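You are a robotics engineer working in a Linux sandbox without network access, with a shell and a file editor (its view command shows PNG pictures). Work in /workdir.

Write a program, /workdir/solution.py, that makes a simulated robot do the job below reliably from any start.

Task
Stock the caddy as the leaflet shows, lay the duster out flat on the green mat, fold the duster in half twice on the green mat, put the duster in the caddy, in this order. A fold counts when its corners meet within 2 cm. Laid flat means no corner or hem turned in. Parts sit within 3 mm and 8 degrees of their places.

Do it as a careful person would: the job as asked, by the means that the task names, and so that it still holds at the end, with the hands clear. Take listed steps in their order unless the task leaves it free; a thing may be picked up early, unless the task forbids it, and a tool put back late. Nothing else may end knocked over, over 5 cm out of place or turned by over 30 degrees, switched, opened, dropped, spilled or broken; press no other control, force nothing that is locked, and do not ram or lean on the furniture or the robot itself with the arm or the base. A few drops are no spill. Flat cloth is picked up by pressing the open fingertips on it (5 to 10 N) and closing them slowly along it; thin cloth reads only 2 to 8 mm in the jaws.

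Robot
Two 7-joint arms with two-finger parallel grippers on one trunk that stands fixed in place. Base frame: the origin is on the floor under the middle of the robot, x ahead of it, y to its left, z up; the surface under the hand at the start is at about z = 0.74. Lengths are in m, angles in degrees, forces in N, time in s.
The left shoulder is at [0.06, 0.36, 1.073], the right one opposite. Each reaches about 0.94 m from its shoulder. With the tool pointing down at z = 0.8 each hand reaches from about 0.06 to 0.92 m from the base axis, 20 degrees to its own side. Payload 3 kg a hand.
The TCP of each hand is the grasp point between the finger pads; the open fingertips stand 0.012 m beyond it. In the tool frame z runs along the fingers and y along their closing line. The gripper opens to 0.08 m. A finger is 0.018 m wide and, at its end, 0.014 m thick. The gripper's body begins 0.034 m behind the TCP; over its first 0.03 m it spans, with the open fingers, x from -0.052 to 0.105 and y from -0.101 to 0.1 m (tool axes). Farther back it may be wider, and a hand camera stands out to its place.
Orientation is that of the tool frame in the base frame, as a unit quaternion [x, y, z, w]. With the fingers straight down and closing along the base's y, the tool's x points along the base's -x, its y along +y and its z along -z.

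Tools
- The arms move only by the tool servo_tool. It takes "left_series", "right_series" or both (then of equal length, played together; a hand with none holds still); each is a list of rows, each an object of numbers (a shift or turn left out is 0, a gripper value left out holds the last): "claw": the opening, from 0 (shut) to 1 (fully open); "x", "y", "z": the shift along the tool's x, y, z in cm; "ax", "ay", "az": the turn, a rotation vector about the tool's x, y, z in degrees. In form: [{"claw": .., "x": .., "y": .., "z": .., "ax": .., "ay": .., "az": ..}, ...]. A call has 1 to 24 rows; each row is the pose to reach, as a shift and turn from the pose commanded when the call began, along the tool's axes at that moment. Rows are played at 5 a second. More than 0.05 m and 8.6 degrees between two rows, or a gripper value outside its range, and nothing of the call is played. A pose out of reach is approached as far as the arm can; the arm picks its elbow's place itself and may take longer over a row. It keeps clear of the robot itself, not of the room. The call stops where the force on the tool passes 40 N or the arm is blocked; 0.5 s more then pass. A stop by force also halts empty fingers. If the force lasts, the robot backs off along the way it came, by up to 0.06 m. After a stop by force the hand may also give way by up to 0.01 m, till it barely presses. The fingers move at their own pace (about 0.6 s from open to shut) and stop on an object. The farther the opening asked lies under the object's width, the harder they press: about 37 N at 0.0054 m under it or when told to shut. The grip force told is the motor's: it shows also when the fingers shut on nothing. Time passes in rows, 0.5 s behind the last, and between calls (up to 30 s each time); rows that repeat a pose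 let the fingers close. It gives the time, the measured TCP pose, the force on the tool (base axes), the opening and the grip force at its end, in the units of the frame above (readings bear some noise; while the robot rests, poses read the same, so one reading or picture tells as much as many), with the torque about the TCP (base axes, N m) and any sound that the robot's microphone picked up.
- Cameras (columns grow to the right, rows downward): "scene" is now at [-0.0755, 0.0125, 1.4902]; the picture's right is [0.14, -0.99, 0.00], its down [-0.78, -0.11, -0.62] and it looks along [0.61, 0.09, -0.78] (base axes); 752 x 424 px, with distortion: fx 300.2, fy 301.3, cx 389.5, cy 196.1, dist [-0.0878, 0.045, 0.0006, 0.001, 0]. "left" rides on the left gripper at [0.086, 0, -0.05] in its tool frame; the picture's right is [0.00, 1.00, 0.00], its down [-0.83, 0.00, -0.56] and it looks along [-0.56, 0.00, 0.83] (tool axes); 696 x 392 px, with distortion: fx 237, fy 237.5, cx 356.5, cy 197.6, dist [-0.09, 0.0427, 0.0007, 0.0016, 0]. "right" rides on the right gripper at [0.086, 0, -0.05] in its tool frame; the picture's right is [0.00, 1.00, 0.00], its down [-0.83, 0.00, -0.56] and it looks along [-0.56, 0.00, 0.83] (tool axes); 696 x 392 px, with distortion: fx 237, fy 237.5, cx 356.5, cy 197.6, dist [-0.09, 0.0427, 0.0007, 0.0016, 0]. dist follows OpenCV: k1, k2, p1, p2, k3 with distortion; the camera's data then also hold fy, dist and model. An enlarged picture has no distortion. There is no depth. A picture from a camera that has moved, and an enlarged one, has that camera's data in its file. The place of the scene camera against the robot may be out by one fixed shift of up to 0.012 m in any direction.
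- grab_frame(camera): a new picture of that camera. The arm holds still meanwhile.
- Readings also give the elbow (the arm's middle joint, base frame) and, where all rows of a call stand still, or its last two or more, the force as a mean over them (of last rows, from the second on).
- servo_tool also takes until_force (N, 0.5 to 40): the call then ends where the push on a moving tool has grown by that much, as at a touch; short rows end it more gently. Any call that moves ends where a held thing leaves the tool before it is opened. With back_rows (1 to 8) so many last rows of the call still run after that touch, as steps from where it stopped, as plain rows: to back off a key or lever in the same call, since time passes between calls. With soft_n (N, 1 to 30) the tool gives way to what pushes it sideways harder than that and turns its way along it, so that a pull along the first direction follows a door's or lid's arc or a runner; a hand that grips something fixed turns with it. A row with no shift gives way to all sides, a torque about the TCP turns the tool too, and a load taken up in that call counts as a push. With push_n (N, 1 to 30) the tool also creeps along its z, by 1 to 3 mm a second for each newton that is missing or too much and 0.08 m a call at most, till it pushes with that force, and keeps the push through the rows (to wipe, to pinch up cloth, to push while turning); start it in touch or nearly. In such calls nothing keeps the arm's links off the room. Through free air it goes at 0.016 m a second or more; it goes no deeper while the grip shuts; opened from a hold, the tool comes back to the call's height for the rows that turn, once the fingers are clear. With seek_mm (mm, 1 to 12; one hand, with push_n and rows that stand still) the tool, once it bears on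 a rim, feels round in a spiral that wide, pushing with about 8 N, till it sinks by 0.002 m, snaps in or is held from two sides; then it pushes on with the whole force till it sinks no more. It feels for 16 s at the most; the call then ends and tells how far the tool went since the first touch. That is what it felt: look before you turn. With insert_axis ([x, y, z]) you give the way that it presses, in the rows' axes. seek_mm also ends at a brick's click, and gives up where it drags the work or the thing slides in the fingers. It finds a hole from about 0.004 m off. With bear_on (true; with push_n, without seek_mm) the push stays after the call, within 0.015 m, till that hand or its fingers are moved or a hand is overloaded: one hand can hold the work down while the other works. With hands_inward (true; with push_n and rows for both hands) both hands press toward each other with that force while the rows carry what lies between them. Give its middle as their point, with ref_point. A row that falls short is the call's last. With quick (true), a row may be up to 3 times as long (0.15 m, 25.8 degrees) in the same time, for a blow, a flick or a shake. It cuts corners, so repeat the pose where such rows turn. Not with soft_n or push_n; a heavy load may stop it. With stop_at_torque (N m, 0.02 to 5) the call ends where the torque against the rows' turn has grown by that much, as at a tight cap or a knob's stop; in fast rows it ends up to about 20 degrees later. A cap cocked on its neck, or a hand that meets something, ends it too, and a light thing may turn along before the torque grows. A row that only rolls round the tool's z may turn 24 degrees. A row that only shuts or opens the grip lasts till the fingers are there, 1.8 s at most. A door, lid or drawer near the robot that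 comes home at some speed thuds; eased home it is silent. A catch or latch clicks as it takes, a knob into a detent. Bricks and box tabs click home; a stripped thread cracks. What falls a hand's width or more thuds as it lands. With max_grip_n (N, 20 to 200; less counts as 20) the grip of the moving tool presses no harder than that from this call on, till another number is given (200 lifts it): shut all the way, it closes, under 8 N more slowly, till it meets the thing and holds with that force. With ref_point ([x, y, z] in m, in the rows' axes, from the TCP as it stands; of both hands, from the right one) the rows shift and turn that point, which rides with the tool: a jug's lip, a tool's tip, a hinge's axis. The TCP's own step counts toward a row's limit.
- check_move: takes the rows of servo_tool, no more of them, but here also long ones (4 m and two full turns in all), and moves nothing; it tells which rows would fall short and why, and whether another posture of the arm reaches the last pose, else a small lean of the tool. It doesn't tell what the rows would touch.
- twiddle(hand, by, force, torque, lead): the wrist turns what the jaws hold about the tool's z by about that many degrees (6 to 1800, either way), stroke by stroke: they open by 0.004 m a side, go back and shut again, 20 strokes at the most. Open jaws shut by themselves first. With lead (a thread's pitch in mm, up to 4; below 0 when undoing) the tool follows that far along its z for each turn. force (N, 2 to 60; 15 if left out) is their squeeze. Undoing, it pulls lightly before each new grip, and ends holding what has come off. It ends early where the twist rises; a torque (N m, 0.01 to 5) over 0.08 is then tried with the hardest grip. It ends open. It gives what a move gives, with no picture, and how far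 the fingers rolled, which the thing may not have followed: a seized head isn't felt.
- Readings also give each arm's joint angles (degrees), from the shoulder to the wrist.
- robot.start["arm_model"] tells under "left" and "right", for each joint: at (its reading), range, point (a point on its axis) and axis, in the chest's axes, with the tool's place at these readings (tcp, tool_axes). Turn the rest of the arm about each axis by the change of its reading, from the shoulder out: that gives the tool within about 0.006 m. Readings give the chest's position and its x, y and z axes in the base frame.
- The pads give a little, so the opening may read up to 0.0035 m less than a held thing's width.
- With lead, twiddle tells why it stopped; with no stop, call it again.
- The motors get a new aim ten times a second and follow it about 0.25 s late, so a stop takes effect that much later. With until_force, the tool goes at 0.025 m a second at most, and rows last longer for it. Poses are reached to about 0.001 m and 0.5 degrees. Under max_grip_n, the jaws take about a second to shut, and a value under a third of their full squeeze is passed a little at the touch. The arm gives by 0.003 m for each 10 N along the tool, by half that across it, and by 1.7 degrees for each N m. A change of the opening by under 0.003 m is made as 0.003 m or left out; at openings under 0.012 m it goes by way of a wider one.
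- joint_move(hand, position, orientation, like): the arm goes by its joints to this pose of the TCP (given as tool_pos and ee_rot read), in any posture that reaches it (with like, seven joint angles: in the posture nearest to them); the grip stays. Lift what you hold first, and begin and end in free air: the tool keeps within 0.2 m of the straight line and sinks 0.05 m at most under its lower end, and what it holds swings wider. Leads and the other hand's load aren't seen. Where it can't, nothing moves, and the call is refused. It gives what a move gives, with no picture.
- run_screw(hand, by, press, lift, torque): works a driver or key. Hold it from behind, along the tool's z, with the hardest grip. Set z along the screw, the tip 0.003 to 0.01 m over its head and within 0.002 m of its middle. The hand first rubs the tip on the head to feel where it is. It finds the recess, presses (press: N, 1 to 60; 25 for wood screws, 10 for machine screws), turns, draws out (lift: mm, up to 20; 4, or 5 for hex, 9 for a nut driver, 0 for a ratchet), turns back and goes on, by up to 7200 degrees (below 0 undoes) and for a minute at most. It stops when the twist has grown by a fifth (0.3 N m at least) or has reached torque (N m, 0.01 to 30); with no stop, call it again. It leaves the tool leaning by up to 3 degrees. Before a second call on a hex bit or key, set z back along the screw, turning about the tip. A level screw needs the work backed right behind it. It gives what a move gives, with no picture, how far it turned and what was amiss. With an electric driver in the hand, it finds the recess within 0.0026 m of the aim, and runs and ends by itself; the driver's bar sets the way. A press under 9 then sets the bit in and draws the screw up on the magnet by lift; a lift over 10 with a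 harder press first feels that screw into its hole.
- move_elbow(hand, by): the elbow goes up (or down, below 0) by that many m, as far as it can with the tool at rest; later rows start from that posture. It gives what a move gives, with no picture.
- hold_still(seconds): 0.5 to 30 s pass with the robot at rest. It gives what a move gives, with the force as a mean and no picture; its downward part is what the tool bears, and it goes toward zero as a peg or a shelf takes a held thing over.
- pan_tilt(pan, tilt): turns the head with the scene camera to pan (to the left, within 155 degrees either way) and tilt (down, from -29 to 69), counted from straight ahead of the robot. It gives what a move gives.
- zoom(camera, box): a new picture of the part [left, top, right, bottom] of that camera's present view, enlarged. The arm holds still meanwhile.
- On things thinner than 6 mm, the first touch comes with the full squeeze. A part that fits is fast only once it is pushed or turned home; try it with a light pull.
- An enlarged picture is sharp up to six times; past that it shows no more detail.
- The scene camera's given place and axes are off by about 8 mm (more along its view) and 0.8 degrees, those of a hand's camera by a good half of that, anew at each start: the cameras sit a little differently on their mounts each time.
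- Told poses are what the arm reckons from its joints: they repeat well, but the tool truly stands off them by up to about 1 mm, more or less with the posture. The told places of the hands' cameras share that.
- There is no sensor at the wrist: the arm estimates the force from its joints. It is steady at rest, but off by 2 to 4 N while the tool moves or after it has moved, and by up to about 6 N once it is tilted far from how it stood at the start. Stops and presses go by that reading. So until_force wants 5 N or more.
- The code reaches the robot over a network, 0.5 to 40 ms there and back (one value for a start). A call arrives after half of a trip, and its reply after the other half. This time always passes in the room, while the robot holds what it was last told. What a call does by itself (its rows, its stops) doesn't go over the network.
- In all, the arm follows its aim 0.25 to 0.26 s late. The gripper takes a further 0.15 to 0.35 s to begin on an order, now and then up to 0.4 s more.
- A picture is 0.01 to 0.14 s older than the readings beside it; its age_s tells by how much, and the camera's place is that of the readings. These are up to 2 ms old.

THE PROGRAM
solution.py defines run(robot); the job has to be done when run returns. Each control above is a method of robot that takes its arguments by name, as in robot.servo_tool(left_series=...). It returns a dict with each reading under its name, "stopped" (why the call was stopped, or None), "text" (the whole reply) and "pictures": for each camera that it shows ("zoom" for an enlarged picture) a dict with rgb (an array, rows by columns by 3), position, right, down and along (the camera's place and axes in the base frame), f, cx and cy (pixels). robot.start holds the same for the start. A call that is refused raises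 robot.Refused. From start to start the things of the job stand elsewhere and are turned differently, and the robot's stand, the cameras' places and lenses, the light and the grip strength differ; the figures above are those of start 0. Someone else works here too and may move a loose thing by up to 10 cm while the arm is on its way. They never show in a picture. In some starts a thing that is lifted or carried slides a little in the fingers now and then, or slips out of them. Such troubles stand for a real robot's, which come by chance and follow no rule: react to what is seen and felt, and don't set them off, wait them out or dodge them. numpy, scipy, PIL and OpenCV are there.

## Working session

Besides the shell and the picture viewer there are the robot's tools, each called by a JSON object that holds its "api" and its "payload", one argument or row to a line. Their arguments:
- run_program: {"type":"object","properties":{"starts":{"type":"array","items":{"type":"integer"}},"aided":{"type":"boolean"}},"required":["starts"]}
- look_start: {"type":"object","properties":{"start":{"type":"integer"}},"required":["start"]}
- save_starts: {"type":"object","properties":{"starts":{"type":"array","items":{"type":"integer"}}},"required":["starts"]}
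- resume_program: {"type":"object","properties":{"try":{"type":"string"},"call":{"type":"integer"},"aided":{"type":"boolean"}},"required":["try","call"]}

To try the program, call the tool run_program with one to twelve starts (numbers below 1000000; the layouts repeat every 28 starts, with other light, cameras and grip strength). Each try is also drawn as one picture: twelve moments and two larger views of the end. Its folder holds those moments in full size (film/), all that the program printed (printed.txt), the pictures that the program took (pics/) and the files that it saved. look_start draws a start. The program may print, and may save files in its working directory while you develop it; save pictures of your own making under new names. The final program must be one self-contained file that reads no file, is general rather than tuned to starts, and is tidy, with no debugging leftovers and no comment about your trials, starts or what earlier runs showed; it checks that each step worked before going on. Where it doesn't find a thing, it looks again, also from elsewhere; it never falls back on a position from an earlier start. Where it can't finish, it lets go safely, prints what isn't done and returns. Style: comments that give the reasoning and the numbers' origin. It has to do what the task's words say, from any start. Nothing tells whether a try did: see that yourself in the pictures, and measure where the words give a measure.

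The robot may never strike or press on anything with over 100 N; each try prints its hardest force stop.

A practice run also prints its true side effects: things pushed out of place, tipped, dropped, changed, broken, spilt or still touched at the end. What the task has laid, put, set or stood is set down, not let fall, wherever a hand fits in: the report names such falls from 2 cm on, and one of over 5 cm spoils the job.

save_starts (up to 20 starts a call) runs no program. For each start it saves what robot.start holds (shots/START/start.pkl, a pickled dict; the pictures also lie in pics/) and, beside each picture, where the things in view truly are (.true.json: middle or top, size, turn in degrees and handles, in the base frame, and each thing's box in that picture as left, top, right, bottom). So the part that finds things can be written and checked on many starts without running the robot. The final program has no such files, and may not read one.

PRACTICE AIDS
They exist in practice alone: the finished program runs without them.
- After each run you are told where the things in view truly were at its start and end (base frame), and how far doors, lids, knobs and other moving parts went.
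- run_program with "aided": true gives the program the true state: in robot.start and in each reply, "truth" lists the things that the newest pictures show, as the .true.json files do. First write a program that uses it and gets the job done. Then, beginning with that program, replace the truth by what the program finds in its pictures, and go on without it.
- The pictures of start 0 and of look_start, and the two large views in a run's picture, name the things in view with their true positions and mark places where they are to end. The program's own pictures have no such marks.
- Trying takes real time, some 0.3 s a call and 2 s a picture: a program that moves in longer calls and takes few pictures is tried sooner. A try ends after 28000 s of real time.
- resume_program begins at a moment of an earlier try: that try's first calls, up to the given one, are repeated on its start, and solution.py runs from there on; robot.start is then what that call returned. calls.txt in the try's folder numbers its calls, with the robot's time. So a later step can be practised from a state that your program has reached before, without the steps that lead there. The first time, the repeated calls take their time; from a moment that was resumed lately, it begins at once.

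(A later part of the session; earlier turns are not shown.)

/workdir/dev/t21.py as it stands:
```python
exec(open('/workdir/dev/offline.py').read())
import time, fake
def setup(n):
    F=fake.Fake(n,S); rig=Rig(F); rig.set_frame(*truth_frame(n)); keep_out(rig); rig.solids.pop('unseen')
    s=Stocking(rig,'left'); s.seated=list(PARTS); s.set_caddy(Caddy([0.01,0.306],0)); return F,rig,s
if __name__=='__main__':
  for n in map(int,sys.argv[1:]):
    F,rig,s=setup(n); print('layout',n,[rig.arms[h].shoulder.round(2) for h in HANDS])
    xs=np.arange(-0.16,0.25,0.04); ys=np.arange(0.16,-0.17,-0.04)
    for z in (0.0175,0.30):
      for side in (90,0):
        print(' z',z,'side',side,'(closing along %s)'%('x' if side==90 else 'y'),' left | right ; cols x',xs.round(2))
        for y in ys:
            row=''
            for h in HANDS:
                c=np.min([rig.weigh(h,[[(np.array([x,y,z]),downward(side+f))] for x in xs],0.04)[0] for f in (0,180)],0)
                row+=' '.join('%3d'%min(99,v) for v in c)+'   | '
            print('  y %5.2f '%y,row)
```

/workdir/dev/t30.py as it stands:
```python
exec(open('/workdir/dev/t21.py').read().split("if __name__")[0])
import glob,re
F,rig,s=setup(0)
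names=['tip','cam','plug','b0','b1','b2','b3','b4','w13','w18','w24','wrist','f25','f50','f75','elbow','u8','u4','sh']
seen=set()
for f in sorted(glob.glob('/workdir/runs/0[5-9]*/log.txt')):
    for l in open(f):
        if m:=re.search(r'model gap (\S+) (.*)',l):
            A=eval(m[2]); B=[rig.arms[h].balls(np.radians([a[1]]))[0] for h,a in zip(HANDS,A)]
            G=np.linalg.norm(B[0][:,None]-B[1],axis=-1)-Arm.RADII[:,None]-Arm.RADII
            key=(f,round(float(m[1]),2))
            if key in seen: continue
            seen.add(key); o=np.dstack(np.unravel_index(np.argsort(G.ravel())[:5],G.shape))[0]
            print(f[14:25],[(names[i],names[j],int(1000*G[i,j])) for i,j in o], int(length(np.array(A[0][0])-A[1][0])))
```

```bash
cd /workdir; sed -n 232,290p src/65_duster.py; cat src/40_table.py src/45_caddy.py
```

```text
        """Open, make the stroke (a list of shifts) as far as there is room for it, and rise."""
        rig = self.rig
        paths = {hand: [(p + shift, R) for shift in (np.zeros(3), *stroke)] for hand in hands for p, R in [rig.pose(hand)]}
        costs = np.max([rig.weigh(hand, [[pose] for pose in path], opening, ["tray"], rig.joints(hand))[0] for hand, path in paths.items()], 0)
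        count = np.cumprod(costs <= max(self.LIMIT, costs[0])).sum()
        paths = {hand: path[:count] + [(path[count - 1][0] + 0.03 * UP, path[0][1])] for hand, path in paths.items()}
        if count > 2 and TUNE["narrow"]:
            # The back finger keeps behind the hem till that has left the jaws, so it can't fall back.
            rig.set_opening(hands, 0.013)
            rig.glide({hand: path[1:2] for hand, path in paths.items()}, 0.06, ease=1)
            paths = {hand: path[1:] for hand, path in paths.items()}
        rig.set_opening(hands, opening)
        rig.glide(paths, 0.06, ease=1)
        rig.glide({hand: [(at(path[-1][0], max(path[-1][0][2] + 0.01, HOVER)), path[0][1])] for hand, path in paths.items()}, 0.15)

    def carry(self, paths, speed, **options):
        """Go along the paths for as long as both hands have the duster. A bunched pinch settles
        thinner under the load, which the robot takes for a loss."""
        rig, hand = self.rig, next(iter(paths))
        while "left the tool" in (rig.glide(paths, speed, **options) or "") and all(map(self.has_cloth, paths)):
            distances = [length(p - rig.pose(hand)[0]) for p, _ in paths[hand]]
            first = min(int(np.argmin(distances)) + 1, len(distances) - 1)
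            paths = {each: path[first:] for each, path in paths.items()}
        return all(map(self.has_cloth, paths))

    def put_back(self, hands):
        """A hand has lost the duster: the other one sets its part down where it took it."""
        lows = {hand: [path[1], path[0]] for hand, path, _ in hands}
        if any(map(self.has_cloth, lows)):
            self.rig.glide(lows, 0.1)
        self.let_go(lows)

    # Laying it out.

    def hem_moves(self):
        """A duster that lies nearly open is laid down anew from a hem, the soundest first."""
        shape = self.shape
        doubts = np.abs(shape.lengths - SIDE) + shape.shortfalls + np.roll(shape.shortfalls, -1)
        if self.held is not None:
            doubts -= 0.3 * np.linalg.norm(shape.middles - self.held.mean(0), axis=1)
        hold = HOLD + 0.003 * (self.misses % 2)
        for k, inset in itertools.product(np.argsort(doubts), (0.035, 0.024)):
            along = unit(shape.sides[k])
            edges = shape.nearest(shape.corners[k] + inset * along), shape.nearest(shape.corners[k - 3] - inset * along)
            yield [[hem_grip(edge, leftward(along), hold) for edge in edges]], SQUARE, SIDE - 2 * inset + 0.006

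    def tip_moves(self):
        """However the duster is held, its lowest point is a corner, and that is laid down first. Hung
        from a corner it lies down as a kite; drawn taut between the kite's ends, as a triangle; and drawn
        taut between the triangle's apex and one of its ends, which are the ends of a hem, as a square."""
        tips, extra = self.shape.tips(self.held), 0.006 * (self.misses % 2)
        moves = [(0.1 * (0.5 + tip.chance) + (self.setbacks % 3 == 2), [tip], KITE) for tip in tips]
        for a, b in itertools.combinations([] if self.creases else tips, 2):
            apart = length(a.point - b.point)
            if apart > SIDE + 0.015:
                moves.append((0.25 * (a.chance * b.chance + max(a.chance, b.chance)), [a, b], TRIANGLE))
            elif apart > 0.16 and self.outcome is not KITE:
                moves.append((a.chance * b.chance * min(1, (apart / 0.21) ** 2), [a, b], SQUARE))
        for _, chosen, outcome in sorted(moves, key=lambda move: -move[0]):

# --------------------------------------------------------------------------------- the table

def mat_in(view):
    """Middle and heading of the mat in a picture of the room, or None."""
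    step = 0.004
    grid = level_grid([0.5, 0], [0.55, 0.9], MAT_TOP, step)
    rgb, seen = view.colours(grid)
    green = ndimage.binary_opening(seen & (greenness(rgb) > 0.1 * rgb.sum(-1)), iterations=2)
    for blob in itertools.islice(blobs(green), 3):
        corners = cv2.boxPoints(cv2.minAreaRect(grid[blob][:, :2].astype(np.float32))).astype(float)
        sides = corners[1] - corners[0], corners[2] - corners[1]
        if all(0.28 < length(side) < 0.38 for side in sides) and blob.sum() * step ** 2 > 0.06:
            # Of the mat's four headings, the table's x is the one that points away from the robot.
            middle = corners.mean(0)
            return middle, heading(middle) + wrap(heading(sides[0]) - heading(middle), 90)
    return None


def find_table(rig):
    """Set the table's frame roughly, from the head's camera."""
    found = mat_in(rig.view("scene", rig.robot.start["pictures"]["scene"]))
    for pan in (0, 30, -30, 60, -60):
        if found:
            break
        for hand in HANDS:
            rig.park(hand)
        rig.call("pan_tilt", pan=pan, tilt=52)
        found = mat_in(rig.look("scene"))
    if not found:
        raise Unfinished("the green mat is nowhere to be seen")
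    rig.shift_frame(at(found[0], 0), found[1])
    keep_out(rig)


def keep_out(rig):
    """Behind the table stands the wall, and the benches to either side carry other people's work
    and leaflets; on the right it is an amplifier, low at its near corner. Until the caddy's half of
    the table has been looked at, it counts as full up to the height of the tallest part."""
    rig.solids.update({"wall": block([0.47, 0.6], [-1.5, 1.5], 1.5),
                       "chassis": block([0.106, 0.47], [-1.5, -0.225], 0.05),
                       "valves": block([0.09, 0.47], [-1.5, -0.29], 0.16),
                       "transformer": block([0.18, 0.47], [-1.5, -0.23], 0.13),
                       "right leaflet": block([0.29, 0.47], [-1.5, -0.2], 0.275),
                       "left bench": block([-0.2, 0.47], [0.56, 1.5], 0.05),
                       "left leaflet": block([0.25, 0.47], [0.56, 1.5], 0.275),
                       "leaflet": block([0.185, 0.47], [0.05, 0.53], 0.275),
                       "unseen": block([-0.2, 0.47], [0.18, 0.56], 0.1)})


def mat_edges(view, reach):
    """Points of the mat's outline that show in the view, each with its side's outward normal."""
    normals = np.repeat([[1.0, 0, 0], [0, 1, 0], [-1, 0, 0], [0, -1, 0]], 20, 0)
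    along = np.cross(UP, normals) * np.tile(np.linspace(-0.92, 0.92, 20), 4)[:, None]
    points = (normals + along) * at(MAT_HALF, 0) + MAT_TOP * UP
    offsets = edge_offsets(view, points, normals, reach, greenness, 20)
    found = np.isfinite(offsets)
    return (points + normals * offsets[:, None])[found], normals[found]


def fit_mount(views, mount, reach, move_mat):
    """The camera's shift and turn, and the mat's, that best line up the mat's edges in all views."""
    sights = []
    for view in views:
        points, normals = mat_edges(view, reach)
        sights.append((view, (points - view.position) @ view.axes, normals))
    # Expected errors: the camera's as told; the mat's as left by the head's camera.
    spread = np.r_[[0.005] * 3, [0.01] * 3, [0.02, 0.02, 2.0] if move_mat else [3e-4, 3e-4, 0.05]]

    def misses(x):
        out = []
        for view, rays, normals in sights:
            origin = view.position + view.axes @ x[:3] - at(x[6:8], 0)
            rays = rays @ (view.axes @ Rotation.from_rotvec(x[3:6]).as_matrix()).T
            points = (origin + rays * ((MAT_TOP - origin[2]) / rays[:, 2:])) @ spin(x[8])
            out.append((points * normals).sum(1) - np.abs(normals[:, :2]) @ MAT_HALF)
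        return np.concatenate(out)

    x = least_squares(lambda x: np.r_[soften(misses(x) / (reach / 6)), (x + np.r_[mount, 0, 0, 0]) / spread],
                      np.zeros(9), x_scale=spread).x
    return x, np.abs(misses(x))


def calibrate(rig, hand, move_mat):
    """Find how a hand's camera really sits, from views of the mat with the wrist rolled widely.

    The told place is out by some 5 mm, which is more than the play of the parts in their holes."""
    for far in (0.36, 0.32, 0.40):
        # Far views tell the camera's turn; near ones, of one corner from both sides, tell its shift.
        tours = [[vantage([0, -0.06, 0], far, side - roll, 0), vantage(corner, 0.18, side - roll, 0), vantage([0, 0, 0], far, side, 15),
                  vantage(corner, 0.18, side + roll, 0), vantage([0, 0.12, 0], far, side + roll, 0)]
                 for side in range(0, 360, 20) for roll in (-75, 75) for corner in ([-0.13, -0.14, 0], [0.13, 0.14, 0], [-0.13, 0.14, 0])]
        cost, q = rig.weigh(hand, tours)
        best = np.argmin(cost + rig.effort(hand, q[:, 0]))
        views = []
        for pose, posture in zip(tours[best], q[best]):
            rig.travel(hand, pose, posture, opening=FULL_OPENING)
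            views.append(rig.look(hand))
        for reach in (0.04, 0.015, 0.006, 0.005):
            x, misses = fit_mount(views, rig.mounts[hand], reach, move_mat)
            rig.mounts[hand] = rig.mounts[hand] + x[:6]
            if move_mat:
                rig.shift_frame(at(x[6:8], 0), x[8])
            views = [rig.view(hand, view.picture) for view in views]
        if len(misses) > 110 and np.median(misses) < 0.001:
            # The table is lighter than the mat by these factors, whatever the camera's colour cast.
            rgb, seen = views[2].colours(level_grid([0, 0], MAT_HALF, MAT_TOP, 0.01))
            rig.greys[hand] = np.median(rgb[seen & (greenness(rgb) > 20)], 0) * [1.75, 1.27, 1.56]
            return [rig.view(hand, view.picture) for view in views]
    raise Unfinished("the %s camera can't be lined up with the mat" % hand)


# ------------------------------------------------------------------------ caddy and leaflet

class Caddy:
    """Where the caddy stands. Its own x runs from the tray to the row of holes."""

    TRAY_MIDDLE, TRAY_HALF = np.array([-0.025, 0.0]), np.array([0.097, 0.099])

    def __init__(self, middle, turn):
        self.middle, self.turn = np.array(middle, float), turn

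    def place(self, local, z):
        local = np.asarray(local)
        xy = self.middle + local @ spin(self.turn)[:2, :2].T
        return np.concatenate([xy, np.full(local.shape[:-1] + (1,), z)], -1)

    def hole(self, part):
        return self.place([HOLE_ROW, part.hole], RIM)

    def solids(self):
        """The rack with the holes, and the tray's three other walls."""
        pieces = {"rack": ([HOLE_ROW, 0], [0.028, CADDY_HALF[1]]), "near wall": ([0.003 - CADDY_HALF[0], 0], [0.003, CADDY_HALF[1]]),
                  "left wall": ([0, CADDY_HALF[1] - 0.003], [CADDY_HALF[0], 0.003]),
                  "right wall": ([0, 0.003 - CADDY_HALF[1]], [CADDY_HALF[0], 0.003])}
        return {name: Solid(self.place(middle, RIM / 2), at(half, RIM / 2), spin(self.turn)) for name, (middle, half) in pieces.items()}

    def local(self, points):
        return (np.asarray(points)[..., :2] - self.middle) @ spin(self.turn)[:2, :2]

    def in_tray(self, points, margin=0.0):
        return (np.abs(self.local(points) - self.TRAY_MIDDLE) < self.TRAY_HALF - margin).all(-1)

    def walls(self, points, margin=0.0):
        """Which of the places are on the wood round the tray."""
        return (np.abs(self.local(points)) < CADDY_HALF + margin).all(-1) & ~self.in_tray(points, margin)

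    def floor(self, points):
        """The height at which a thing would rest at each of these places."""
        on_mat = (np.abs(np.asarray(points)[..., :2]) < MAT_HALF).all(-1)
        return np.select([self.in_tray(points), self.walls(points), on_mat], [FELT, RIM, MAT_TOP], 0.0)

    @classmethod
    def pattern(cls, local):
        """1 where the top of the caddy is wood, 0 in the tray, in the holes and around it."""
        wood = (np.abs(local) < CADDY_HALF).all(-1) & ~(np.abs(local - cls.TRAY_MIDDLE) < cls.TRAY_HALF).all(-1)
        for part in PARTS:
            wood &= np.linalg.norm(local - [HOLE_ROW, part.hole], axis=-1) > girth(part) + PLAY
        return wood.astype(np.float32)


def woodness(rgb):
    """High on the caddy's lit top; low in its holes, on felt, table and mat."""
    return np.clip(rgb[..., 0] - np.maximum(rgb[..., 2], 0.8 * rgb[..., 1]), 0, 45)


def caddy_in(views):
    """The caddy's rough place, by matching the pattern of its top; None if it isn't in view."""
    step = 0.003
    grid = level_grid([0.03, 0.25], [0.33, 0.42], RIM, step)
    total, count = np.zeros((2,) + grid.shape[:2], np.float32)
    for view in views:
        rgb, seen = view.colours(grid)
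        total += np.minimum(woodness(rgb) / 20, 1) * seen
        count += seen
    image = total / np.maximum(count, 1)
    local = level_grid([0, 0], 0.15, 0, step)[..., :2]
    best = 0.45, None
    for turn in np.arange(-40, 41, 2.0):
        pattern = Caddy.pattern(local @ spin(turn)[:2, :2])
        match = cv2.matchTemplate(image, pattern, cv2.TM_CCOEFF) / (pattern.var() * pattern.size)
        i, j = np.unravel_index(np.argmax(match), match.shape)
        if match[i, j] > best[0]:
            best = match[i, j], Caddy(grid[i + len(local) // 2, j + len(local) // 2, :2], turn)
    return best[1]


def refine_caddy(caddy, view, empty, hidden=None):
    """The caddy's exact place from the rims of its empty holes and the edges of the rack round
    them; None if these aren't where `caddy` has them. `hidden` tells which points are covered."""
    local, outward = [], []
    for part in empty:
        half = girth(part) + PLAY
        for angle in np.arange(0, 360, 15.0):
            out, edge = way(angle), way(angle) * half
            if part.square:
                out = way(90 * round(angle / 90))
                edge = out * half + leftward(out) * wrap(angle, 90) / 60 * half
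            local.append([HOLE_ROW, part.hole] + edge)
            outward.append(-out)
    for s in np.linspace(-1, 1, 15):
        local += [[CADDY_HALF[0], 0.095 * s], [0.072, 0.085 * s], [0.1 + 0.02 * s, -CADDY_HALF[1]]]
        outward += [[1, 0], [-1, 0], [0, -1]]
    local, outward = np.array(local), np.array(outward, float)
    for reach in (0.005, 0.003, 0.002):
        points, normals = caddy.place(local, RIM), np.c_[outward, np.zeros(len(local))] @ spin(caddy.turn).T
        offsets = edge_offsets(view, points, normals, reach, woodness, 10, run=0.0008)
        free = view.pixels(points)[1] & (True if hidden is None else ~hidden(points))
        found = np.isfinite(offsets) & free
        if found.sum() < max(20, 0.3 * free.sum()):
            return None
        arms = points[found, :2] - caddy.middle
        slopes = np.c_[normals[found, :2], np.radians(arms[:, 0] * normals[found, 1] - arms[:, 1] * normals[found, 0])]
        fit = least_squares(lambda x: np.r_[soften((slopes @ x - offsets[found]) / (reach / 6)), x / [0.005, 0.005, 1]],
                            np.zeros(3), x_scale=[0.001, 0.001, 0.3])
        caddy = Caddy(caddy.middle + fit.x[:2], caddy.turn + fit.x[2])
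    return caddy if np.median(np.abs(slopes @ fit.x - offsets[found])) < 0.0005 else None


def locate_caddy(rig, hand, views, empty):
    """Find the caddy in these views (or new ones), and measure it from close above its holes."""
    for target, distance in (([0.02, 0.33, 0], 0.38), ([0.02, 0.2, 0], 0.42), ([0.05, 0.36, 0], 0.42)):
        caddy = caddy_in(views) if views else None
        if caddy:
            view = look_from(rig, [hand], caddy.place([HOLE_ROW, 0], RIM), 0.24)
            caddy = refine_caddy(caddy, view, empty)
        if caddy:
            return caddy
        views = [look_from(rig, [hand], target, distance)]
    raise Unfinished("the caddy can't be found")


def leaflet_in(views):
    """The leaflet's board as a solid, from the line where its white foot meets the table.

    The board is 0.42 wide and 0.265 high, and leans back by 20 degrees. None if no such line shows."""
    def whiteness(points):
        total, count = np.zeros((2,) + points.shape[:-1])
        for view in views:
            rgb, seen = view.colours(points)
            total += np.clip(rgb.min(-1) / view.grey.min() - 1, 0, 0.25) * seen
            count += seen
        return total / np.maximum(count, 1)

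    slope = np.array([math.tan(math.radians(20)), 0, 1])
    x, turn, y = np.meshgrid(np.arange(0.15, 0.38, 0.002), np.arange(-12, 13.0), np.linspace(-0.16, 0.16, 25), indexing="ij")
    foot = np.stack([x - y * np.tan(np.radians(turn)), 0.29 + y, 0 * x], -1)
    step = (whiteness(foot + 0.006 * slope + [0.001, 0, 0]) - whiteness(foot - [0.004, 0, 0])).mean(-1)
    i, j = np.unravel_index(np.argmax(step), step.shape)
    if step[i, j] < 0.06:
        return None
    axes = spin(turn[i, j, 0]) @ spin(20, [0, 1, 0])
    return Solid([x[i, j, 0], 0.29, 0] + axes @ [0.03, 0, 0.142], [0.03, 0.24, 0.145], axes)
```

```bash
cd /workdir; python3 dev/t30.py 2>&1 | tail -30; cat dev/sum.py dev/fg.py dev/fo.py dev/zv.py
```

```text
056_start5/ [('b0', 'w24', 33), ('b0', 'wrist', 40), ('b0', 'w18', 54), ('b1', 'w24', 67), ('b1', 'wrist', 70)] 273
056_start7/ [('wrist', 'b0', 53), ('f25', 'b0', 78), ('wrist', 'b1', 86), ('w18', 'b0', 92), ('b4', 'b0', 101)] 252
056_start9/ [('w18', 'wrist', 43), ('w24', 'wrist', 52), ('w13', 'wrist', 56), ('b4', 'b0', 59), ('w18', 'w18', 72)] 180
056_start9/ [('b4', 'plug', 51), ('w18', 'wrist', 61), ('b4', 'b1', 63), ('w24', 'wrist', 64), ('b4', 'w13', 65)] 194
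057_start1/ [('b4', 'b4', 35), ('b4', 'b3', 41), ('b4', 'plug', 45), ('wrist', 'w24', 47), ('b3', 'b4', 48)] 182
057_start1/ [('plug', 'b4', 52), ('wrist', 'b4', 54), ('w13', 'b4', 56), ('b3', 'b4', 60), ('b4', 'b4', 60)] 189
057_start2/ [('plug', 'b4', 40), ('tip', 'b4', 41), ('b2', 'b4', 47), ('b3', 'b4', 47), ('w18', 'wrist', 47)] 182
057_start2/ [('w13', 'wrist', 50), ('w18', 'wrist', 50), ('w18', 'f25', 58), ('plug', 'wrist', 59), ('b4', 'b4', 63)] 215
057_start20 [('plug', 'b4', 41), ('w18', 'wrist', 46), ('b1', 'b4', 47), ('b0', 'b4', 48), ('w24', 'wrist', 48)] 184
057_start22 [('plug', 'cam', 15), ('b2', 'cam', 33), ('b1', 'cam', 37), ('w13', 'cam', 39), ('b3', 'cam', 42)] 184
057_start23 [('b0', 'b0', 39), ('b0', 'wrist', 52), ('w18', 'f25', 63), ('b0', 'b1', 64), ('w18', 'wrist', 69)] 229
057_start9/ [('wrist', 'w24', 47), ('b0', 'b4', 47), ('wrist', 'w18', 50), ('b0', 'b3', 63), ('b1', 'b4', 73)] 189
067_start11 [('w18', 'wrist', 47), ('w24', 'wrist', 49), ('w13', 'wrist', 66), ('w24', 'f25', 77), ('w24', 'w24', 77)] 185
067_start2/ [('tip', 'b4', 43), ('w13', 'wrist', 48), ('w18', 'wrist', 52), ('plug', 'b4', 53), ('plug', 'wrist', 55)] 184
067_start2/ [('b4', 'b4', 46), ('w18', 'f25', 47), ('w18', 'wrist', 49), ('w13', 'wrist', 52), ('w24', 'f25', 54)] 218
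067_start2/ [('w24', 'wrist', 66), ('w18', 'wrist', 68), ('w24', 'f25', 90), ('w13', 'wrist', 90), ('w18', 'w18', 90)] 200
067_start4/ [('b4', 'b4', 93), ('w24', 'sh', 102), ('w24', 'f25', 105), ('wrist', 'sh', 111), ('w24', 'f50', 119)] 306
067_start4/ [('w24', 'f25', 37), ('w18', 'wrist', 41), ('w24', 'wrist', 44), ('plug', 'cam', 53), ('w18', 'f25', 58)] 218
067_start4/ [('w24', 'f25', 29), ('w18', 'wrist', 38), ('w24', 'wrist', 38), ('w18', 'f25', 53), ('plug', 'cam', 54)] 221
067_start4/ [('plug', 'cam', 45), ('w18', 'wrist', 48), ('w24', 'wrist', 52), ('w24', 'f25', 59), ('b1', 'cam', 59)] 209
067_start9/ [('w18', 'wrist', 48), ('w24', 'wrist', 51), ('w13', 'wrist', 67), ('w24', 'f25', 74), ('w24', 'w24', 79)] 190
071_start11 [('plug', 'cam', 41), ('w18', 'wrist', 50), ('w24', 'wrist', 53), ('w24', 'f25', 57), ('b2', 'cam', 57)] 206
071_start11 [('w24', 'wrist', 55), ('w18', 'wrist', 56), ('w24', 'f25', 70), ('w13', 'wrist', 77), ('w18', 'f25', 81)] 206
071_start2/ [('w18', 'wrist', 47), ('w24', 'wrist', 49), ('w13', 'wrist', 66), ('w24', 'f25', 77), ('plug', 'plug', 79)] 188
071_start23 [('b4', 'b0', 33), ('w18', 'wrist', 44), ('b3', 'b0', 46), ('w24', 'wrist', 46), ('w24', 'f25', 50)] 195
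071_start23 [('w18', 'wrist', 46), ('w24', 'wrist', 50), ('w13', 'wrist', 64), ('w24', 'f25', 66), ('b4', 'b0', 66)] 191
071_start23 [('w18', 'wrist', 44), ('w24', 'wrist', 48), ('w24', 'f25', 55), ('b4', 'b4', 55), ('plug', 'b4', 57)] 205
071_start4/ [('w24', 'f25', 41), ('w18', 'wrist', 42), ('w24', 'wrist', 46), ('plug', 'cam', 51), ('w18', 'f25', 60)] 216
071_start4/ [('plug', 'cam', 51), ('w18', 'wrist', 66), ('w24', 'wrist', 66), ('b1', 'cam', 67), ('b2', 'cam', 68)] 218
071_start7/ [('b4', 'wrist', 56), ('b4', 'f25', 72), ('cam', 'w24', 75), ('cam', 'w18', 80), ('b3', 'wrist', 82)] 276
import sys,glob,re
# one line per op
for f in sorted(glob.glob('/workdir/runs/%s_start*/log.txt'%sys.argv[1]),key=lambda f:int(re.search(r'start(\d+)',f)[1])):
    out=[]; op=''
    for l in open(f):
        if m:=re.search(r'plan \d span.* (KITE|TRI|SQUARE)',l): op=m[1][0]
        if 'plan fold' in l: op='F'
        if m:=re.search(r'take (True|False) (.*)',l): op+=('' if m[1]=='True' else '-miss')+('j' if any(e[3]>5 for e in eval(m[2])) else '')
        if 'smooth' in l: op='sm'
        if 'crimp' in l and 'VARIANT' not in l: op='cr'
        if 'draw_onto' in l: op='dr'
        if 'no reach' in l: op+='!'
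        if m:=re.search(r'LOOK area (\S+).*sides \[(.*?)\] short \[(.*?)\]',l):
            a=float(m[1]); out.append('%s %.2f'%(op,a)+(' L%d s%s'%(min(map(float,m[2].split())),','.join(x[:-1] for x in m[3].split())) if a>0.9 else '')); op=''
        if m:=re.search(r'truth open (\S+)',l): out[-1]+=' (%s)'%m[1][1:] if float(m[1])>0.85 else ''
        if re.match('FLAT|FOLD|IRON|STOW|UNF',l): out.append(l.split()[0])
    print(re.search(r'start(\d+)',f)[1],':',' | '.join(out))
import sys,glob,re,numpy as np
# corner gaps after each fold and after stowing: max 3D, max xy, heights
for f in sorted(glob.glob('/workdir/runs/%s_start*/log.txt'%sys.argv[1]),key=lambda f:int(re.search(r'start(\d+)',f)[1])):
    out=[]; K=None
    for l in open(f):
        if m:=re.search(r'truth open \S+ top \S+ (\[\[.*?\]\])',l): K=np.array(eval(m[1]))
        if re.match('FLAT',l): out.append('flat z%s'%K[:,2].tolist())
        if re.match('FOLD1',l):
            P=min([((0,1),(3,2)),((0,3),(1,2))],key=lambda P:sum(np.linalg.norm(K[a]-K[b]) for a,b in P))
            out.append('F1 '+' '.join('%d(%d)'%(np.linalg.norm(K[a]-K[b]),np.linalg.norm((K[a]-K[b])[:2])) for a,b in P))
        if re.match('FOLD2|STOW',l):
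            D=K[:,None]-K; out.append('%s %d(%d) z%s'%(l[:5],np.linalg.norm(D,axis=2).max(),np.linalg.norm(D[...,:2],axis=2).max(),sorted(K[:,2].tolist())))
    if out: print(re.search(r'start(\d+)',f)[1],':',' | '.join(out))
import sys,re,glob,numpy as np
# offsets of the corner stack in the frame of the creases (u: crease 1 faces, v: crease 2 faces), by layer
for f in sorted(glob.glob('/workdir/runs/%s_start*/log.txt'%sys.argv[1]),key=lambda s:int(re.search(r'start(\d+)',s)[1])):
    K=None; st={}; cr={}; side={}
    for l in open(f):
        m=re.search(r'truth open .*?(\[\[.*?\]\])',l)
        if m: K=np.array(eval(m[1]),float)
        m=re.search(r'LOOK area ([\d.]+).*sides \[(.*?)\]',l)
        if m: S=m[2]
        m=re.match(r'(FLAT|FOLD1|FOLD2|STOWED) \d+ ?(\[.*\])?',l)
        if m:
            st[m[1]]=K; side[m[1]]=S
            if m[2]: cr[m[1]]=np.array([float(x) for x in m[2].strip('[]').split()])
    if 'FOLD2' not in st: continue
    u,v=cr['FOLD1'],cr['FOLD2']; F=st['FLAT'][:,:2]-st['FLAT'][:,:2].mean(0)
    # layer: 0 bottom. ahead half (along u) ends underneath in fold 1; the half on the side v goes on top in fold 2
    lay=[(3 if p@u>0 else 2) if p@v>0 else (0 if p@u>0 else 1) for p in F]
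    o=np.argsort(lay); out=re.search(r'start(\d+)',f)[1].rjust(3)
    A=st['FOLD1'][o]; out+=' F1 '+' '.join('(%d,%d)'%((A[i]-A[j])[:2]@u,(A[i]-A[j])[:2]@v) for i,j in((1,0),(2,3)))
    A=st['FOLD2'][o]; out+=' | F2 '+' '.join('(%d,%d,z%d)'%((a-A[0])[:2]@u,(a-A[0])[:2]@v,a[2]) for a in A)+' S['+' '.join(side['FOLD2'].replace('.','').split())+']'
    if 'STOWED' in st:
        A=st['STOWED'][o]; out+=' | St(x,y) '+' '.join('(%d,%d,z%d)'%(*(a-A[0])[:2],a[2]) for a in A[1:])+' u%s v%s'%(u.round().astype(int),v.round().astype(int))
    print(out)
exec(open('/workdir/dev/offline.py').read())
# enlarged top views (with true corners) of the LOOKs of some runs: zv.py size first:last run...
W=int(sys.argv[1]); sl=slice(*[int(x) if x else None for x in sys.argv[2].split(':')]); ims=[]; rows=[]
for run in sys.argv[3:]:
    V=[d for d in load(run) if 'held' in d][sl]; row=[]
    for d in V:
        t=[t for t in d['truth'] or [] if t['name']=='duster']; v=mkview(d)
        K=(np.array(t[0]['own_corners'])-d['origin'])@d['axes']; c=(np.array(t[0].get('middle') or t[0].get('center') or t[0].get('centre'))-d['origin'])@d['axes']; h=0.17 if t[0]['lies_open']>0.33 else 0.11
        im=bgr(v.colours(level_grid(c[:2],h,0.006,2*h/W))[0][::-1,::-1])[:W,:W].copy()
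        for i,k in enumerate(K): 
            u=(int((h-(k[1]-c[1]))/(2*h)*W),int((h-(k[0]-c[0]))/(2*h)*W)); cv2.circle(im,u,2,(255,0,0),-1); cv2.putText(im,str(i),(u[0]+3,u[1]-3),0,.35,(255,0,0),1)
        g=sorted(int(1000*length(K[i]-K[j])) for i in range(4) for j in range(i))
        row.append(label(im,'%s %.2f %s'%(run[9:],t[0]['lies_open'],g[:2] if t[0]['lies_open']>0.33 else g[-1])))
    rows.append(row)
n=max(map(len,rows)); per=max(1,1700//(W*n))
sheet([r[i] if i<len(r) else np.zeros((W,W,3),np.uint8) for r in rows for i in range(n)],n*per)
```

```bash
cd /workdir; python3 dev/sum.py 071; python3 dev/fg.py 071; python3 dev/fo.py 071; python3 dev/fg.py 067; python3 dev/fo.py 067
```

```text
0 :  0.33 | K-missj 0.33 | K-missj 0.34 | K-missj 0.35 | Kj 0.53 | T 0.51 | S-missj 0.50 | S 0.88 | sm 1.03 L252 s14,5,4,10 (.97) | sm 1.03 L252 s14,4,4,9 (.98) | Sj 1.05 L255 s2,2,11,4 (.0) | sm 1.05 L255 s2,2,5,4 (.0) | dr 1.05 L253 s2,2,4,4 (.0) | cr 1.03 L254 s6,5,11,9 (.99) | sm 1.04 L255 s6,5,8,7 (.99) | FLAT | F 0.53 | FOLD1 | F 0.26 | FOLD2 | j 0.27 | STOWED
1 :  0.32 | Kj 0.47 | Tj 0.54 | S 1.00 L244 s13,5,0,7 (.94) | sm 1.00 L244 s5,0,0,6 (.95) | sm 1.01 L247 s5,0,0,6 (.95) | cr 1.01 L248 s8,5,11,7 (.96) | sm 1.04 L252 s7,5,14,6 (.97) | S 1.01 L250 s5,8,8,10 (.97) | sm 1.04 L252 s5,8,8,7 (.98) | cr 1.01 L250 s6,15,13,14 (.97) | sm 1.04 L253 s5,12,8,8 (.98) | sm 1.03 L251 s6,12,8,8 (.98) | Sj 0.39 | T 0.33 | T 0.40 | S 0.79 | S 1.00 L247 s10,5,12,3 (.95) | sm 1.02 L249 s9,5,8,2 (.97) | dr 1.02 L251 s11,4,7,3 (.97) | S 1.01 L249 s3,9,4,11 (.95) | sm 1.02 L250 s3,4,4,6 (.96) | cr 1.01 L250 s3,7,5,5 (.96) | FLAT | F 0.52 | FOLD1 | F 0.26 | FOLD2 |  0.28 | STOWED
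2 :  0.29 | K 0.48 | T 0.53 | Sj 0.50 | S 0.82 | S 1.01 L250 s1,5,7,6 (.96) | dr 1.02 L247 s1,6,4,7 (.97) | cr 1.02 L253 s3,4,9,12 (.97) | sm 1.03 L253 s2,5,9,3 (.98) | FLAT | F 0.53 | FOLD1 | F 0.27 | FOLD2 |  0.29 | STOWED
4 :  0.35 | K 0.57 | T 0.43 | Sj 0.71 | Sj 0.53 | Sj 0.80 | Sj 0.98 L237 s5,3,3,3 (.93) | sm 0.99 L244 s5,3,4,3 (.94) | sm 0.99 L245 s5,3,3,3 (.95) | S 1.01 L250 s5,11,1,1 (.97) | sm 1.02 L250 s4,3,0,0 (.97) | cr 1.02 L248 s8,9,10,3 (.97) | sm 1.02 L248 s8,3,5,3 (.98) | FLAT | F 0.53 | FOLD1 | F 0.28 | FOLD2 |  0.30 | STOWED
5 :  0.34 | K 0.60 | T 0.56 | S 1.02 L252 s2,9,2,6 (.98) | sm 1.03 L251 s1,7,1,5 (.98) | cr 1.03 L250 s7,12,3,11 (.98) | sm 1.04 L251 s6,11,3,8 (.99) | S 1.03 L250 s8,6,5,2 (.99) | cr 1.03 L251 s8,9,9,2 (.99) | sm 1.04 L252 s9,9,6,2 (.99) | FLAT | F 0.52 | FOLD1 | F 0.27 | FOLD2 | j 0.29 | STOWED
7 :  0.34 | K 0.39 | Tj 0.63 | S 1.02 L245 s4,2,2,1 (.97) | dr 1.01 L242 s3,2,2,2 (.97) | S 1.01 L249 s2,3,0,1 (.96) | cr 1.01 L247 s4,7,9,4 (.96) | sm 1.03 L252 s3,7,7,3 (.98) | FLAT | F 0.52 | FOLD1 | F 0.26 | FOLD2 | j 0.27 | STOWED
9 :  0.34 | Kj 0.58 | T 0.51 | S 0.86 | sm 1.02 L248 s4,1,4,2 (.97) | S 1.02 L247 s1,0,1,6 (.96) | cr 1.03 L251 s6,1,2,15 (.97) | sm 1.04 L253 s5,1,1,12 (.98) | S 1.02 L247 s2,15,9,4 (.97) | sm 1.04 L253 s1,7,5,4 (.98) | cr 0.99 L245 s12,13,17,15 (.94) | sm 1.03 L251 s6,7,6,7 (.97) | FLAT | F-missj 1.00 L238 s8,9,7,8 (.94) | F 0.52 | FOLD1 | F 0.27 | FOLD2 |  0.27 | STOWED
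11 :  0.35 | K 0.57 | T-missj 0.57 | Tj 0.58 | S 0.87 | sm 1.02 L248 s2,9,1,9 (.97) | dr 1.03 L251 s1,9,1,7 (.97) | dr 1.02 L250 s1,9,1,7 (.97) | cr 1.03 L253 s8,12,1,16 (.98) | sm 1.04 L254 s7,9,1,9 (.99) | sm 1.04 L254 s7,9,1,8 (.99) | S 1.04 L252 s8,6,5,3 (.99) | dr 1.04 L254 s8,5,5,3 (.99) | cr 1.04 L256 s9,8,8,11 (.99) | sm 1.05 L256 s5,8,8,9 (.0) | S-missj 1.05 L256 s5,8,8,9 (.0) | Sj 1.05 L256 s3,7,8,5 (.0) | cr 1.05 L255 s3,9,10,15 (.99) | sm 1.05 L255 s2,9,9,13 (.0) | S-missj 1.05 L255 s2,8,9,13 (.0) | S-missj 1.05 L255 s2,9,9,13 (.0) | S-missj 1.05 L255 s2,9,9,13 (.0) | S 1.05 L257 s12,7,12,5 (.99) | sm 1.05 L256 s10,7,10,5 (.0) | sm 1.05 L257 s10,7,9,4 (.0) | S-missj 1.05 L257 s9,7,9,4 (.0) | S 1.05 L256 s2,9,5,11 (.0) | sm 1.06 L256 s2,4,5,3 (.0) | cr 1.04 L255 s3,9,10,16 (.99) | sm 1.05 L255 s2,8,6,16 (.0) | S-missj 1.05 L255 s2,9,6,17 (.0) | UNFINISHED
14 :  0.38 | K 0.49 | T 0.53 | S-missj 0.53 | S-missj 0.52 | Sj 0.87 | sm 1.00 L245 s2,10,25,9 (.95) | sm! 1.02 L253 s2,4,10,8 (.97) | sm! 1.02 L252 s2,4,10,8 (.97) | S 1.02 L246 s5,4,4,22 (.96) | sm 1.04 L252 s5,3,2,24 (.99) | Sj 1.01 L251 s6,1,29,2 (.96) | sm! 1.01 L251 s6,0,29,2 (.96) | S 1.02 L250 s4,4,4,24 (.96) | sm 1.02 L252 s2,3,3,28 (.97) | S 1.00 L243 s4,0,2,26 (.94) | sm 1.03 L250 s2,0,3,6 (.96) | cr 1.02 L249 s2,4,3,12 (.95) | sm 1.03 L249 s1,4,3,7 (.96) | FLAT | F 0.52 | FOLD1 | F 0.26 | FOLD2 |  0.23 | STOWED
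15 :  0.30 | Kj 0.38 | T 0.53 | S 0.95 L232 s11,11,1,9 (.9) | sm 0.96 L233 s10,8,0,6 (.91) | S 1.01 L248 s3,10,7,2 (.95) | sm 1.00 L246 s2,8,6,2 (.95) | Sj 1.01 L246 s6,4,3,9 (.95) | sm 1.00 L245 s6,4,1,4 (.97) | cr 1.02 L248 s2,9,2,12 (.98) | sm 1.02 L249 s2,9,1,7 (.98) | dr 1.02 L248 s2,8,1,7 (.98) | FLAT | F 0.52 | FOLD1 | F 0.27 | FOLD2 | j 0.29 | STOWED
20 :  0.34 | K 0.57 | T 0.50 | Sj 0.55 | S 0.89 | sm 1.03 L251 s4,8,5,6 (.98) | dr 1.03 L248 s3,9,3,5 (.98) | cr 1.05 L252 s0,7,6,8 (.98) | FLAT | F 0.53 | FOLD1 | F 0.27 | FOLD2 | j 0.28 | STOWED
23 :  0.30 | K 0.55 | Tj 0.50 | S-missj 0.46 | Sj 0.46 | S 0.46 | Tj 0.46 | S-missj 0.46 | S-missj 0.46 | S-missj 0.46 | S-missj 0.46 | S-missj 0.46 | S-missj 0.46 | S-missj 0.46 | T 0.48 | UNFINISHED
0 : flat z[3, 4, 3, 9] | F1 6(4) 3(3) | FOLD2 23(16) z[4, 8, 15, 22] | STOWE 27(21) z[7, 11, 19, 25]
1 : flat z[6, 10, 13, 11] | F1 15(12) 20(4) | FOLD2 33(21) z[6, 13, 14, 31] | STOWE 36(32) z[10, 14, 17, 26]
2 : flat z[3, 7, 7, 3] | F1 6(4) 7(5) | FOLD2 18(11) z[5, 11, 20, 22] | STOWE 26(26) z[18, 24, 27, 33]
4 : flat z[5, 9, 11, 3] | F1 16(16) 26(25) | FOLD2 33(33) z[3, 11, 12, 14] | STOWE 31(25) z[17, 17, 21, 36]
5 : flat z[6, 6, 3, 11] | F1 11(9) 7(5) | FOLD2 33(25) z[5, 11, 17, 27] | STOWE 41(39) z[14, 16, 18, 27]
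7 : flat z[10, 9, 3, 7] | F1 10(1) 3(2) | FOLD2 33(30) z[10, 12, 22, 27] | STOWE 36(34) z[16, 17, 21, 25]
9 : flat z[3, 17, 3, 4] | F1 19(14) 9(9) | FOLD2 101(100) z[3, 6, 10, 15] | STOWE 15(12) z[7, 10, 11, 19]
14 : flat z[13, 7, 3, 14] | F1 20(16) 5(5) | FOLD2 38(32) z[7, 7, 22, 28] | STOWE 50(45) z[4, 4, 18, 25]
15 : flat z[10, 3, 6, 8] | F1 14(2) 11(10) | FOLD2 43(38) z[3, 6, 12, 24] | STOWE 68(66) z[7, 9, 14, 22]
20 : flat z[4, 6, 3, 3] | F1 4(4) 6(4) | FOLD2 13(5) z[3, 7, 15, 16] | STOWE 18(16) z[7, 15, 15, 17]
  0 F1 (0,2) (-4,1) | F2 (0,0,z4) (0,1,z8) (2,-2,z15) (11,10,z22) S[127 126 131 124] | St(x,y) (1,0,z11) (6,5,z19) (15,15,z25) u[1 0] v[0 1]
  1 F1 (4,11) (4,0) | F2 (0,0,z6) (4,11,z14) (4,2,z13) (8,20,z31) S[126 124 130 128] | St(x,y) (-6,7,z17) (-5,11,z14) (-9,31,z26) u[-1  0] v[0 1]
  2 F1 (-2,-4) (-4,0) | F2 (0,0,z5) (0,-4,z11) (0,0,z20) (4,5,z22) S[129 128 132 133] | St(x,y) (-1,2,z27) (7,9,z33) (-4,26,z18) u[1 0] v[0 1]
  4 F1 (21,-15) (-5,-15) | F2 (0,0,z3) (20,-16,z12) (-6,4,z11) (-2,7,z14) S[126 132 145 129] | St(x,y) (-13,8,z36) (9,20,z17) (6,21,z21) u[ 0 -1] v[-1  0]
  5 F1 (-3,3) (-9,0) | F2 (0,0,z5) (-3,2,z11) (-12,5,z17) (3,24,z27) S[132 128 128 129] | St(x,y) (-2,3,z18) (-13,16,z16) (-3,39,z27) u[1 0] v[0 1]
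  7 F1 (-1,-1) (0,0) | F2 (0,0,z10) (-1,-1,z12) (5,0,z22) (17,22,z27) S[126 128 130 128] | St(x,y) (-5,13,z17) (-1,16,z21) (8,34,z25) u[1 0] v[0 1]
  9 F1 (1,-9) (-3,-13) | F2 (0,0,z3) (2,-9,z6) (5,-3,z10) (27,89,z15) S[128 134 132 127] | St(x,y) (-7,-6,z10) (-7,-3,z11) (-7,6,z19) u[-1  0] v[0 1]
 14 F1 (1,4) (-10,12) | F2 (0,0,z7) (1,2,z7) (3,4,z22) (12,29,z28) S[126 125 133 129] | St(x,y) (-1,4,z4) (-2,22,z18) (-8,45,z25) u[-1  0] v[0 1]
 15 F1 (-1,10) (-1,-1) | F2 (0,0,z3) (0,8,z6) (5,19,z12) (15,35,z24) S[125 131 132 127] | St(x,y) (-2,6,z9) (-9,24,z14) (-39,54,z22) u[-1  0] v[0 1]
 20 F1 (1,4) (-1,-4) | F2 (0,0,z3) (1,2,z7) (0,4,z15) (1,5,z16) S[131 128 130 127] | St(x,y) (-3,1,z15) (-3,3,z17) (2,16,z15) u[-1  0] v[0 1]
0 : flat z[7, 3, 3, 3] | F1 6(4) 3(3) | FOLD2 78(76) z[3, 3, 9, 27] | STOWE 22(12) z[7, 8, 19, 29]
1 : flat z[17, 8, 3, 3] | F1 11(9) 10(6) | FOLD2 26(17) z[11, 18, 25, 31] | STOWE 13(6) z[11, 16, 19, 24]
5 : flat z[4, 3, 4, 3] | F1 8(8) 12(12) | FOLD2 14(13) z[7, 7, 12, 14] | STOWE 20(20) z[11, 11, 14, 15]
9 : flat z[13, 7, 12, 9] | F1 16(5) 10(3) | FOLD2 22(20) z[3, 5, 14, 18] | STOWE 22(18) z[7, 7, 19, 22]
11 : flat z[3, 13, 3, 16] | F1 11(11) 16(8) | FOLD2 22(9) z[3, 7, 8, 23] | STOWE 29(27) z[9, 10, 21, 22]
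20 : flat z[13, 19, 3, 3] | F1 23(4) 3(2) | FOLD2 34(27) z[3, 4, 4, 24] | STOWE 33(27) z[7, 7, 8, 27]
23 : flat z[3, 3, 3, 3] | F1 3(3) 17(17) | FOLD2 14(14) z[3, 4, 6, 7] | STOWE 20(20) z[7, 7, 8, 11]
  0 F1 (-3,1) (-4,0) | F2 (0,0,z3) (-1,0,z3) (-3,-10,z27) (9,65,z9) S[137 107 128 143] | St(x,y) (0,5,z8) (-6,-6,z19) (3,-2,z29) u[1 0] v[0 1]
  1 F1 (8,4) (0,-6) | F2 (0,0,z11) (8,4,z18) (6,2,z25) (5,15,z31) S[127 128 130 130] | St(x,y) (1,6,z16) (3,0,z19) (3,3,z24) u[1 0] v[0 1]
  5 F1 (-11,4) (-7,-3) | F2 (0,0,z7) (-7,4,z7) (-5,-7,z14) (1,-5,z12) S[126 128 132 130] | St(x,y) (-4,2,z11) (-4,0,z15) (-8,19,z14) u[1 0] v[0 1]
  9 F1 (-1,2) (4,1) | F2 (0,0,z3) (0,3,z5) (11,-13,z14) (5,-7,z18) S[127 130 134 127] | St(x,y) (-1,3,z7) (9,-12,z19) (10,-10,z22) u[1 0] v[0 1]
 11 F1 (-10,3) (-1,-8) | F2 (0,0,z3) (-3,1,z7) (0,4,z8) (2,9,z23) S[127 127 131 127] | St(x,y) (-12,24,z9) (-11,25,z10) (-3,13,z22) u[1 0] v[0 1]
 20 F1 (-2,-1) (2,-3) | F2 (0,0,z3) (-2,-1,z4) (1,-2,z4) (13,20,z24) S[129 130 129 126] | St(x,y) (1,-2,z7) (-2,1,z8) (-14,21,z27) u[-1  0] v[0 1]
 23 F1 (-3,0) (-17,3) | F2 (0,0,z3) (0,2,z4) (0,-7,z7) (11,0,z6) S[126 127 136 130] | St(x,y) (1,4,z7) (11,6,z11) (-7,-4,z8) u[-1  0] v[0 1]
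```

```bash
cd /workdir; python3 dev/zv.py 400 -2: 071_start0 071_start5 071_start7 071_start14; ls view; cat dev/offline.py
```

```text
a.png
b.png
m.png
n.png
scenes0.png
scenes12.png
scenes24.png
import sys,pickle,os; sys.path[:0]=['/workdir','/workdir/dev']
os.chdir('/tmp'); import solution as S; os.chdir('/workdir')
import numpy as np, cv2
from solution import *
def truth_frame(n):
    import json,glob
    for f in glob.glob('/workdir/shots/%d/pics/*.true.json'%(n%28)):
        for t in json.load(open(f))['things']:
            if t['name']=='green mat': return np.array(t['top'])-[0,0,0.002], spin(t['yaw']-90)
def load(run): return pickle.load(open('/workdir/runs/%s/views.pkl'%run,'rb'))
def mkview(d,frame=None,mount=None,grey=None):
    o,A=frame or (d['origin'],d['axes']); p=d['picture']
    pos=A.T@(p['position']-o); ax=A.T@np.stack([p[k] for k in('right','down','along')],1)
    if d['camera'] in HANDS:
        m=d['mounts'][d['camera']] if mount is None else mount
        pos,ax=pos+ax@m[:3],ax@Rotation.from_rotvec(m[3:]).as_matrix()
    return View(d['camera'],p,pos,ax,np.array(grey if grey is not None else d.get('grey',[135.,142,145])),d['last'].get(d['camera']+'_width',0))
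def bgr(v): return np.ascontiguousarray(np.clip(v.rgb if hasattr(v,'rgb') else v,0,255).astype(np.uint8)[:,:,::-1])
def dots(im,v,P,col=(0,0,255),r=1,k=1):
    for u in v.pixels(np.reshape(P,(-1,3)))[0]:
        if abs(u).max()<5000: cv2.circle(im,(int((u[0]+.5)*k*16-8),int((u[1]+.5)*k*16-8)),r*16,col,-1,cv2.LINE_AA,4)
def sheet(ims,cols,path='/workdir/view/m.png'):
    h=max(i.shape[0] for i in ims); w=max(i.shape[1] for i in ims); rows=-(-len(ims)//cols); out=np.zeros((h*rows,w*cols,3),np.uint8)
    for k,i in enumerate(ims): out[k//cols*h:k//cols*h+i.shape[0],k%cols*w:k%cols*w+i.shape[1]]=i
    cv2.imwrite(path,out)
def label(im,t): cv2.putText(im,str(t),(3,14),0,0.45,(0,0,0),3); cv2.putText(im,str(t),(3,14),0,0.45,(0,255,255),1); return im
```

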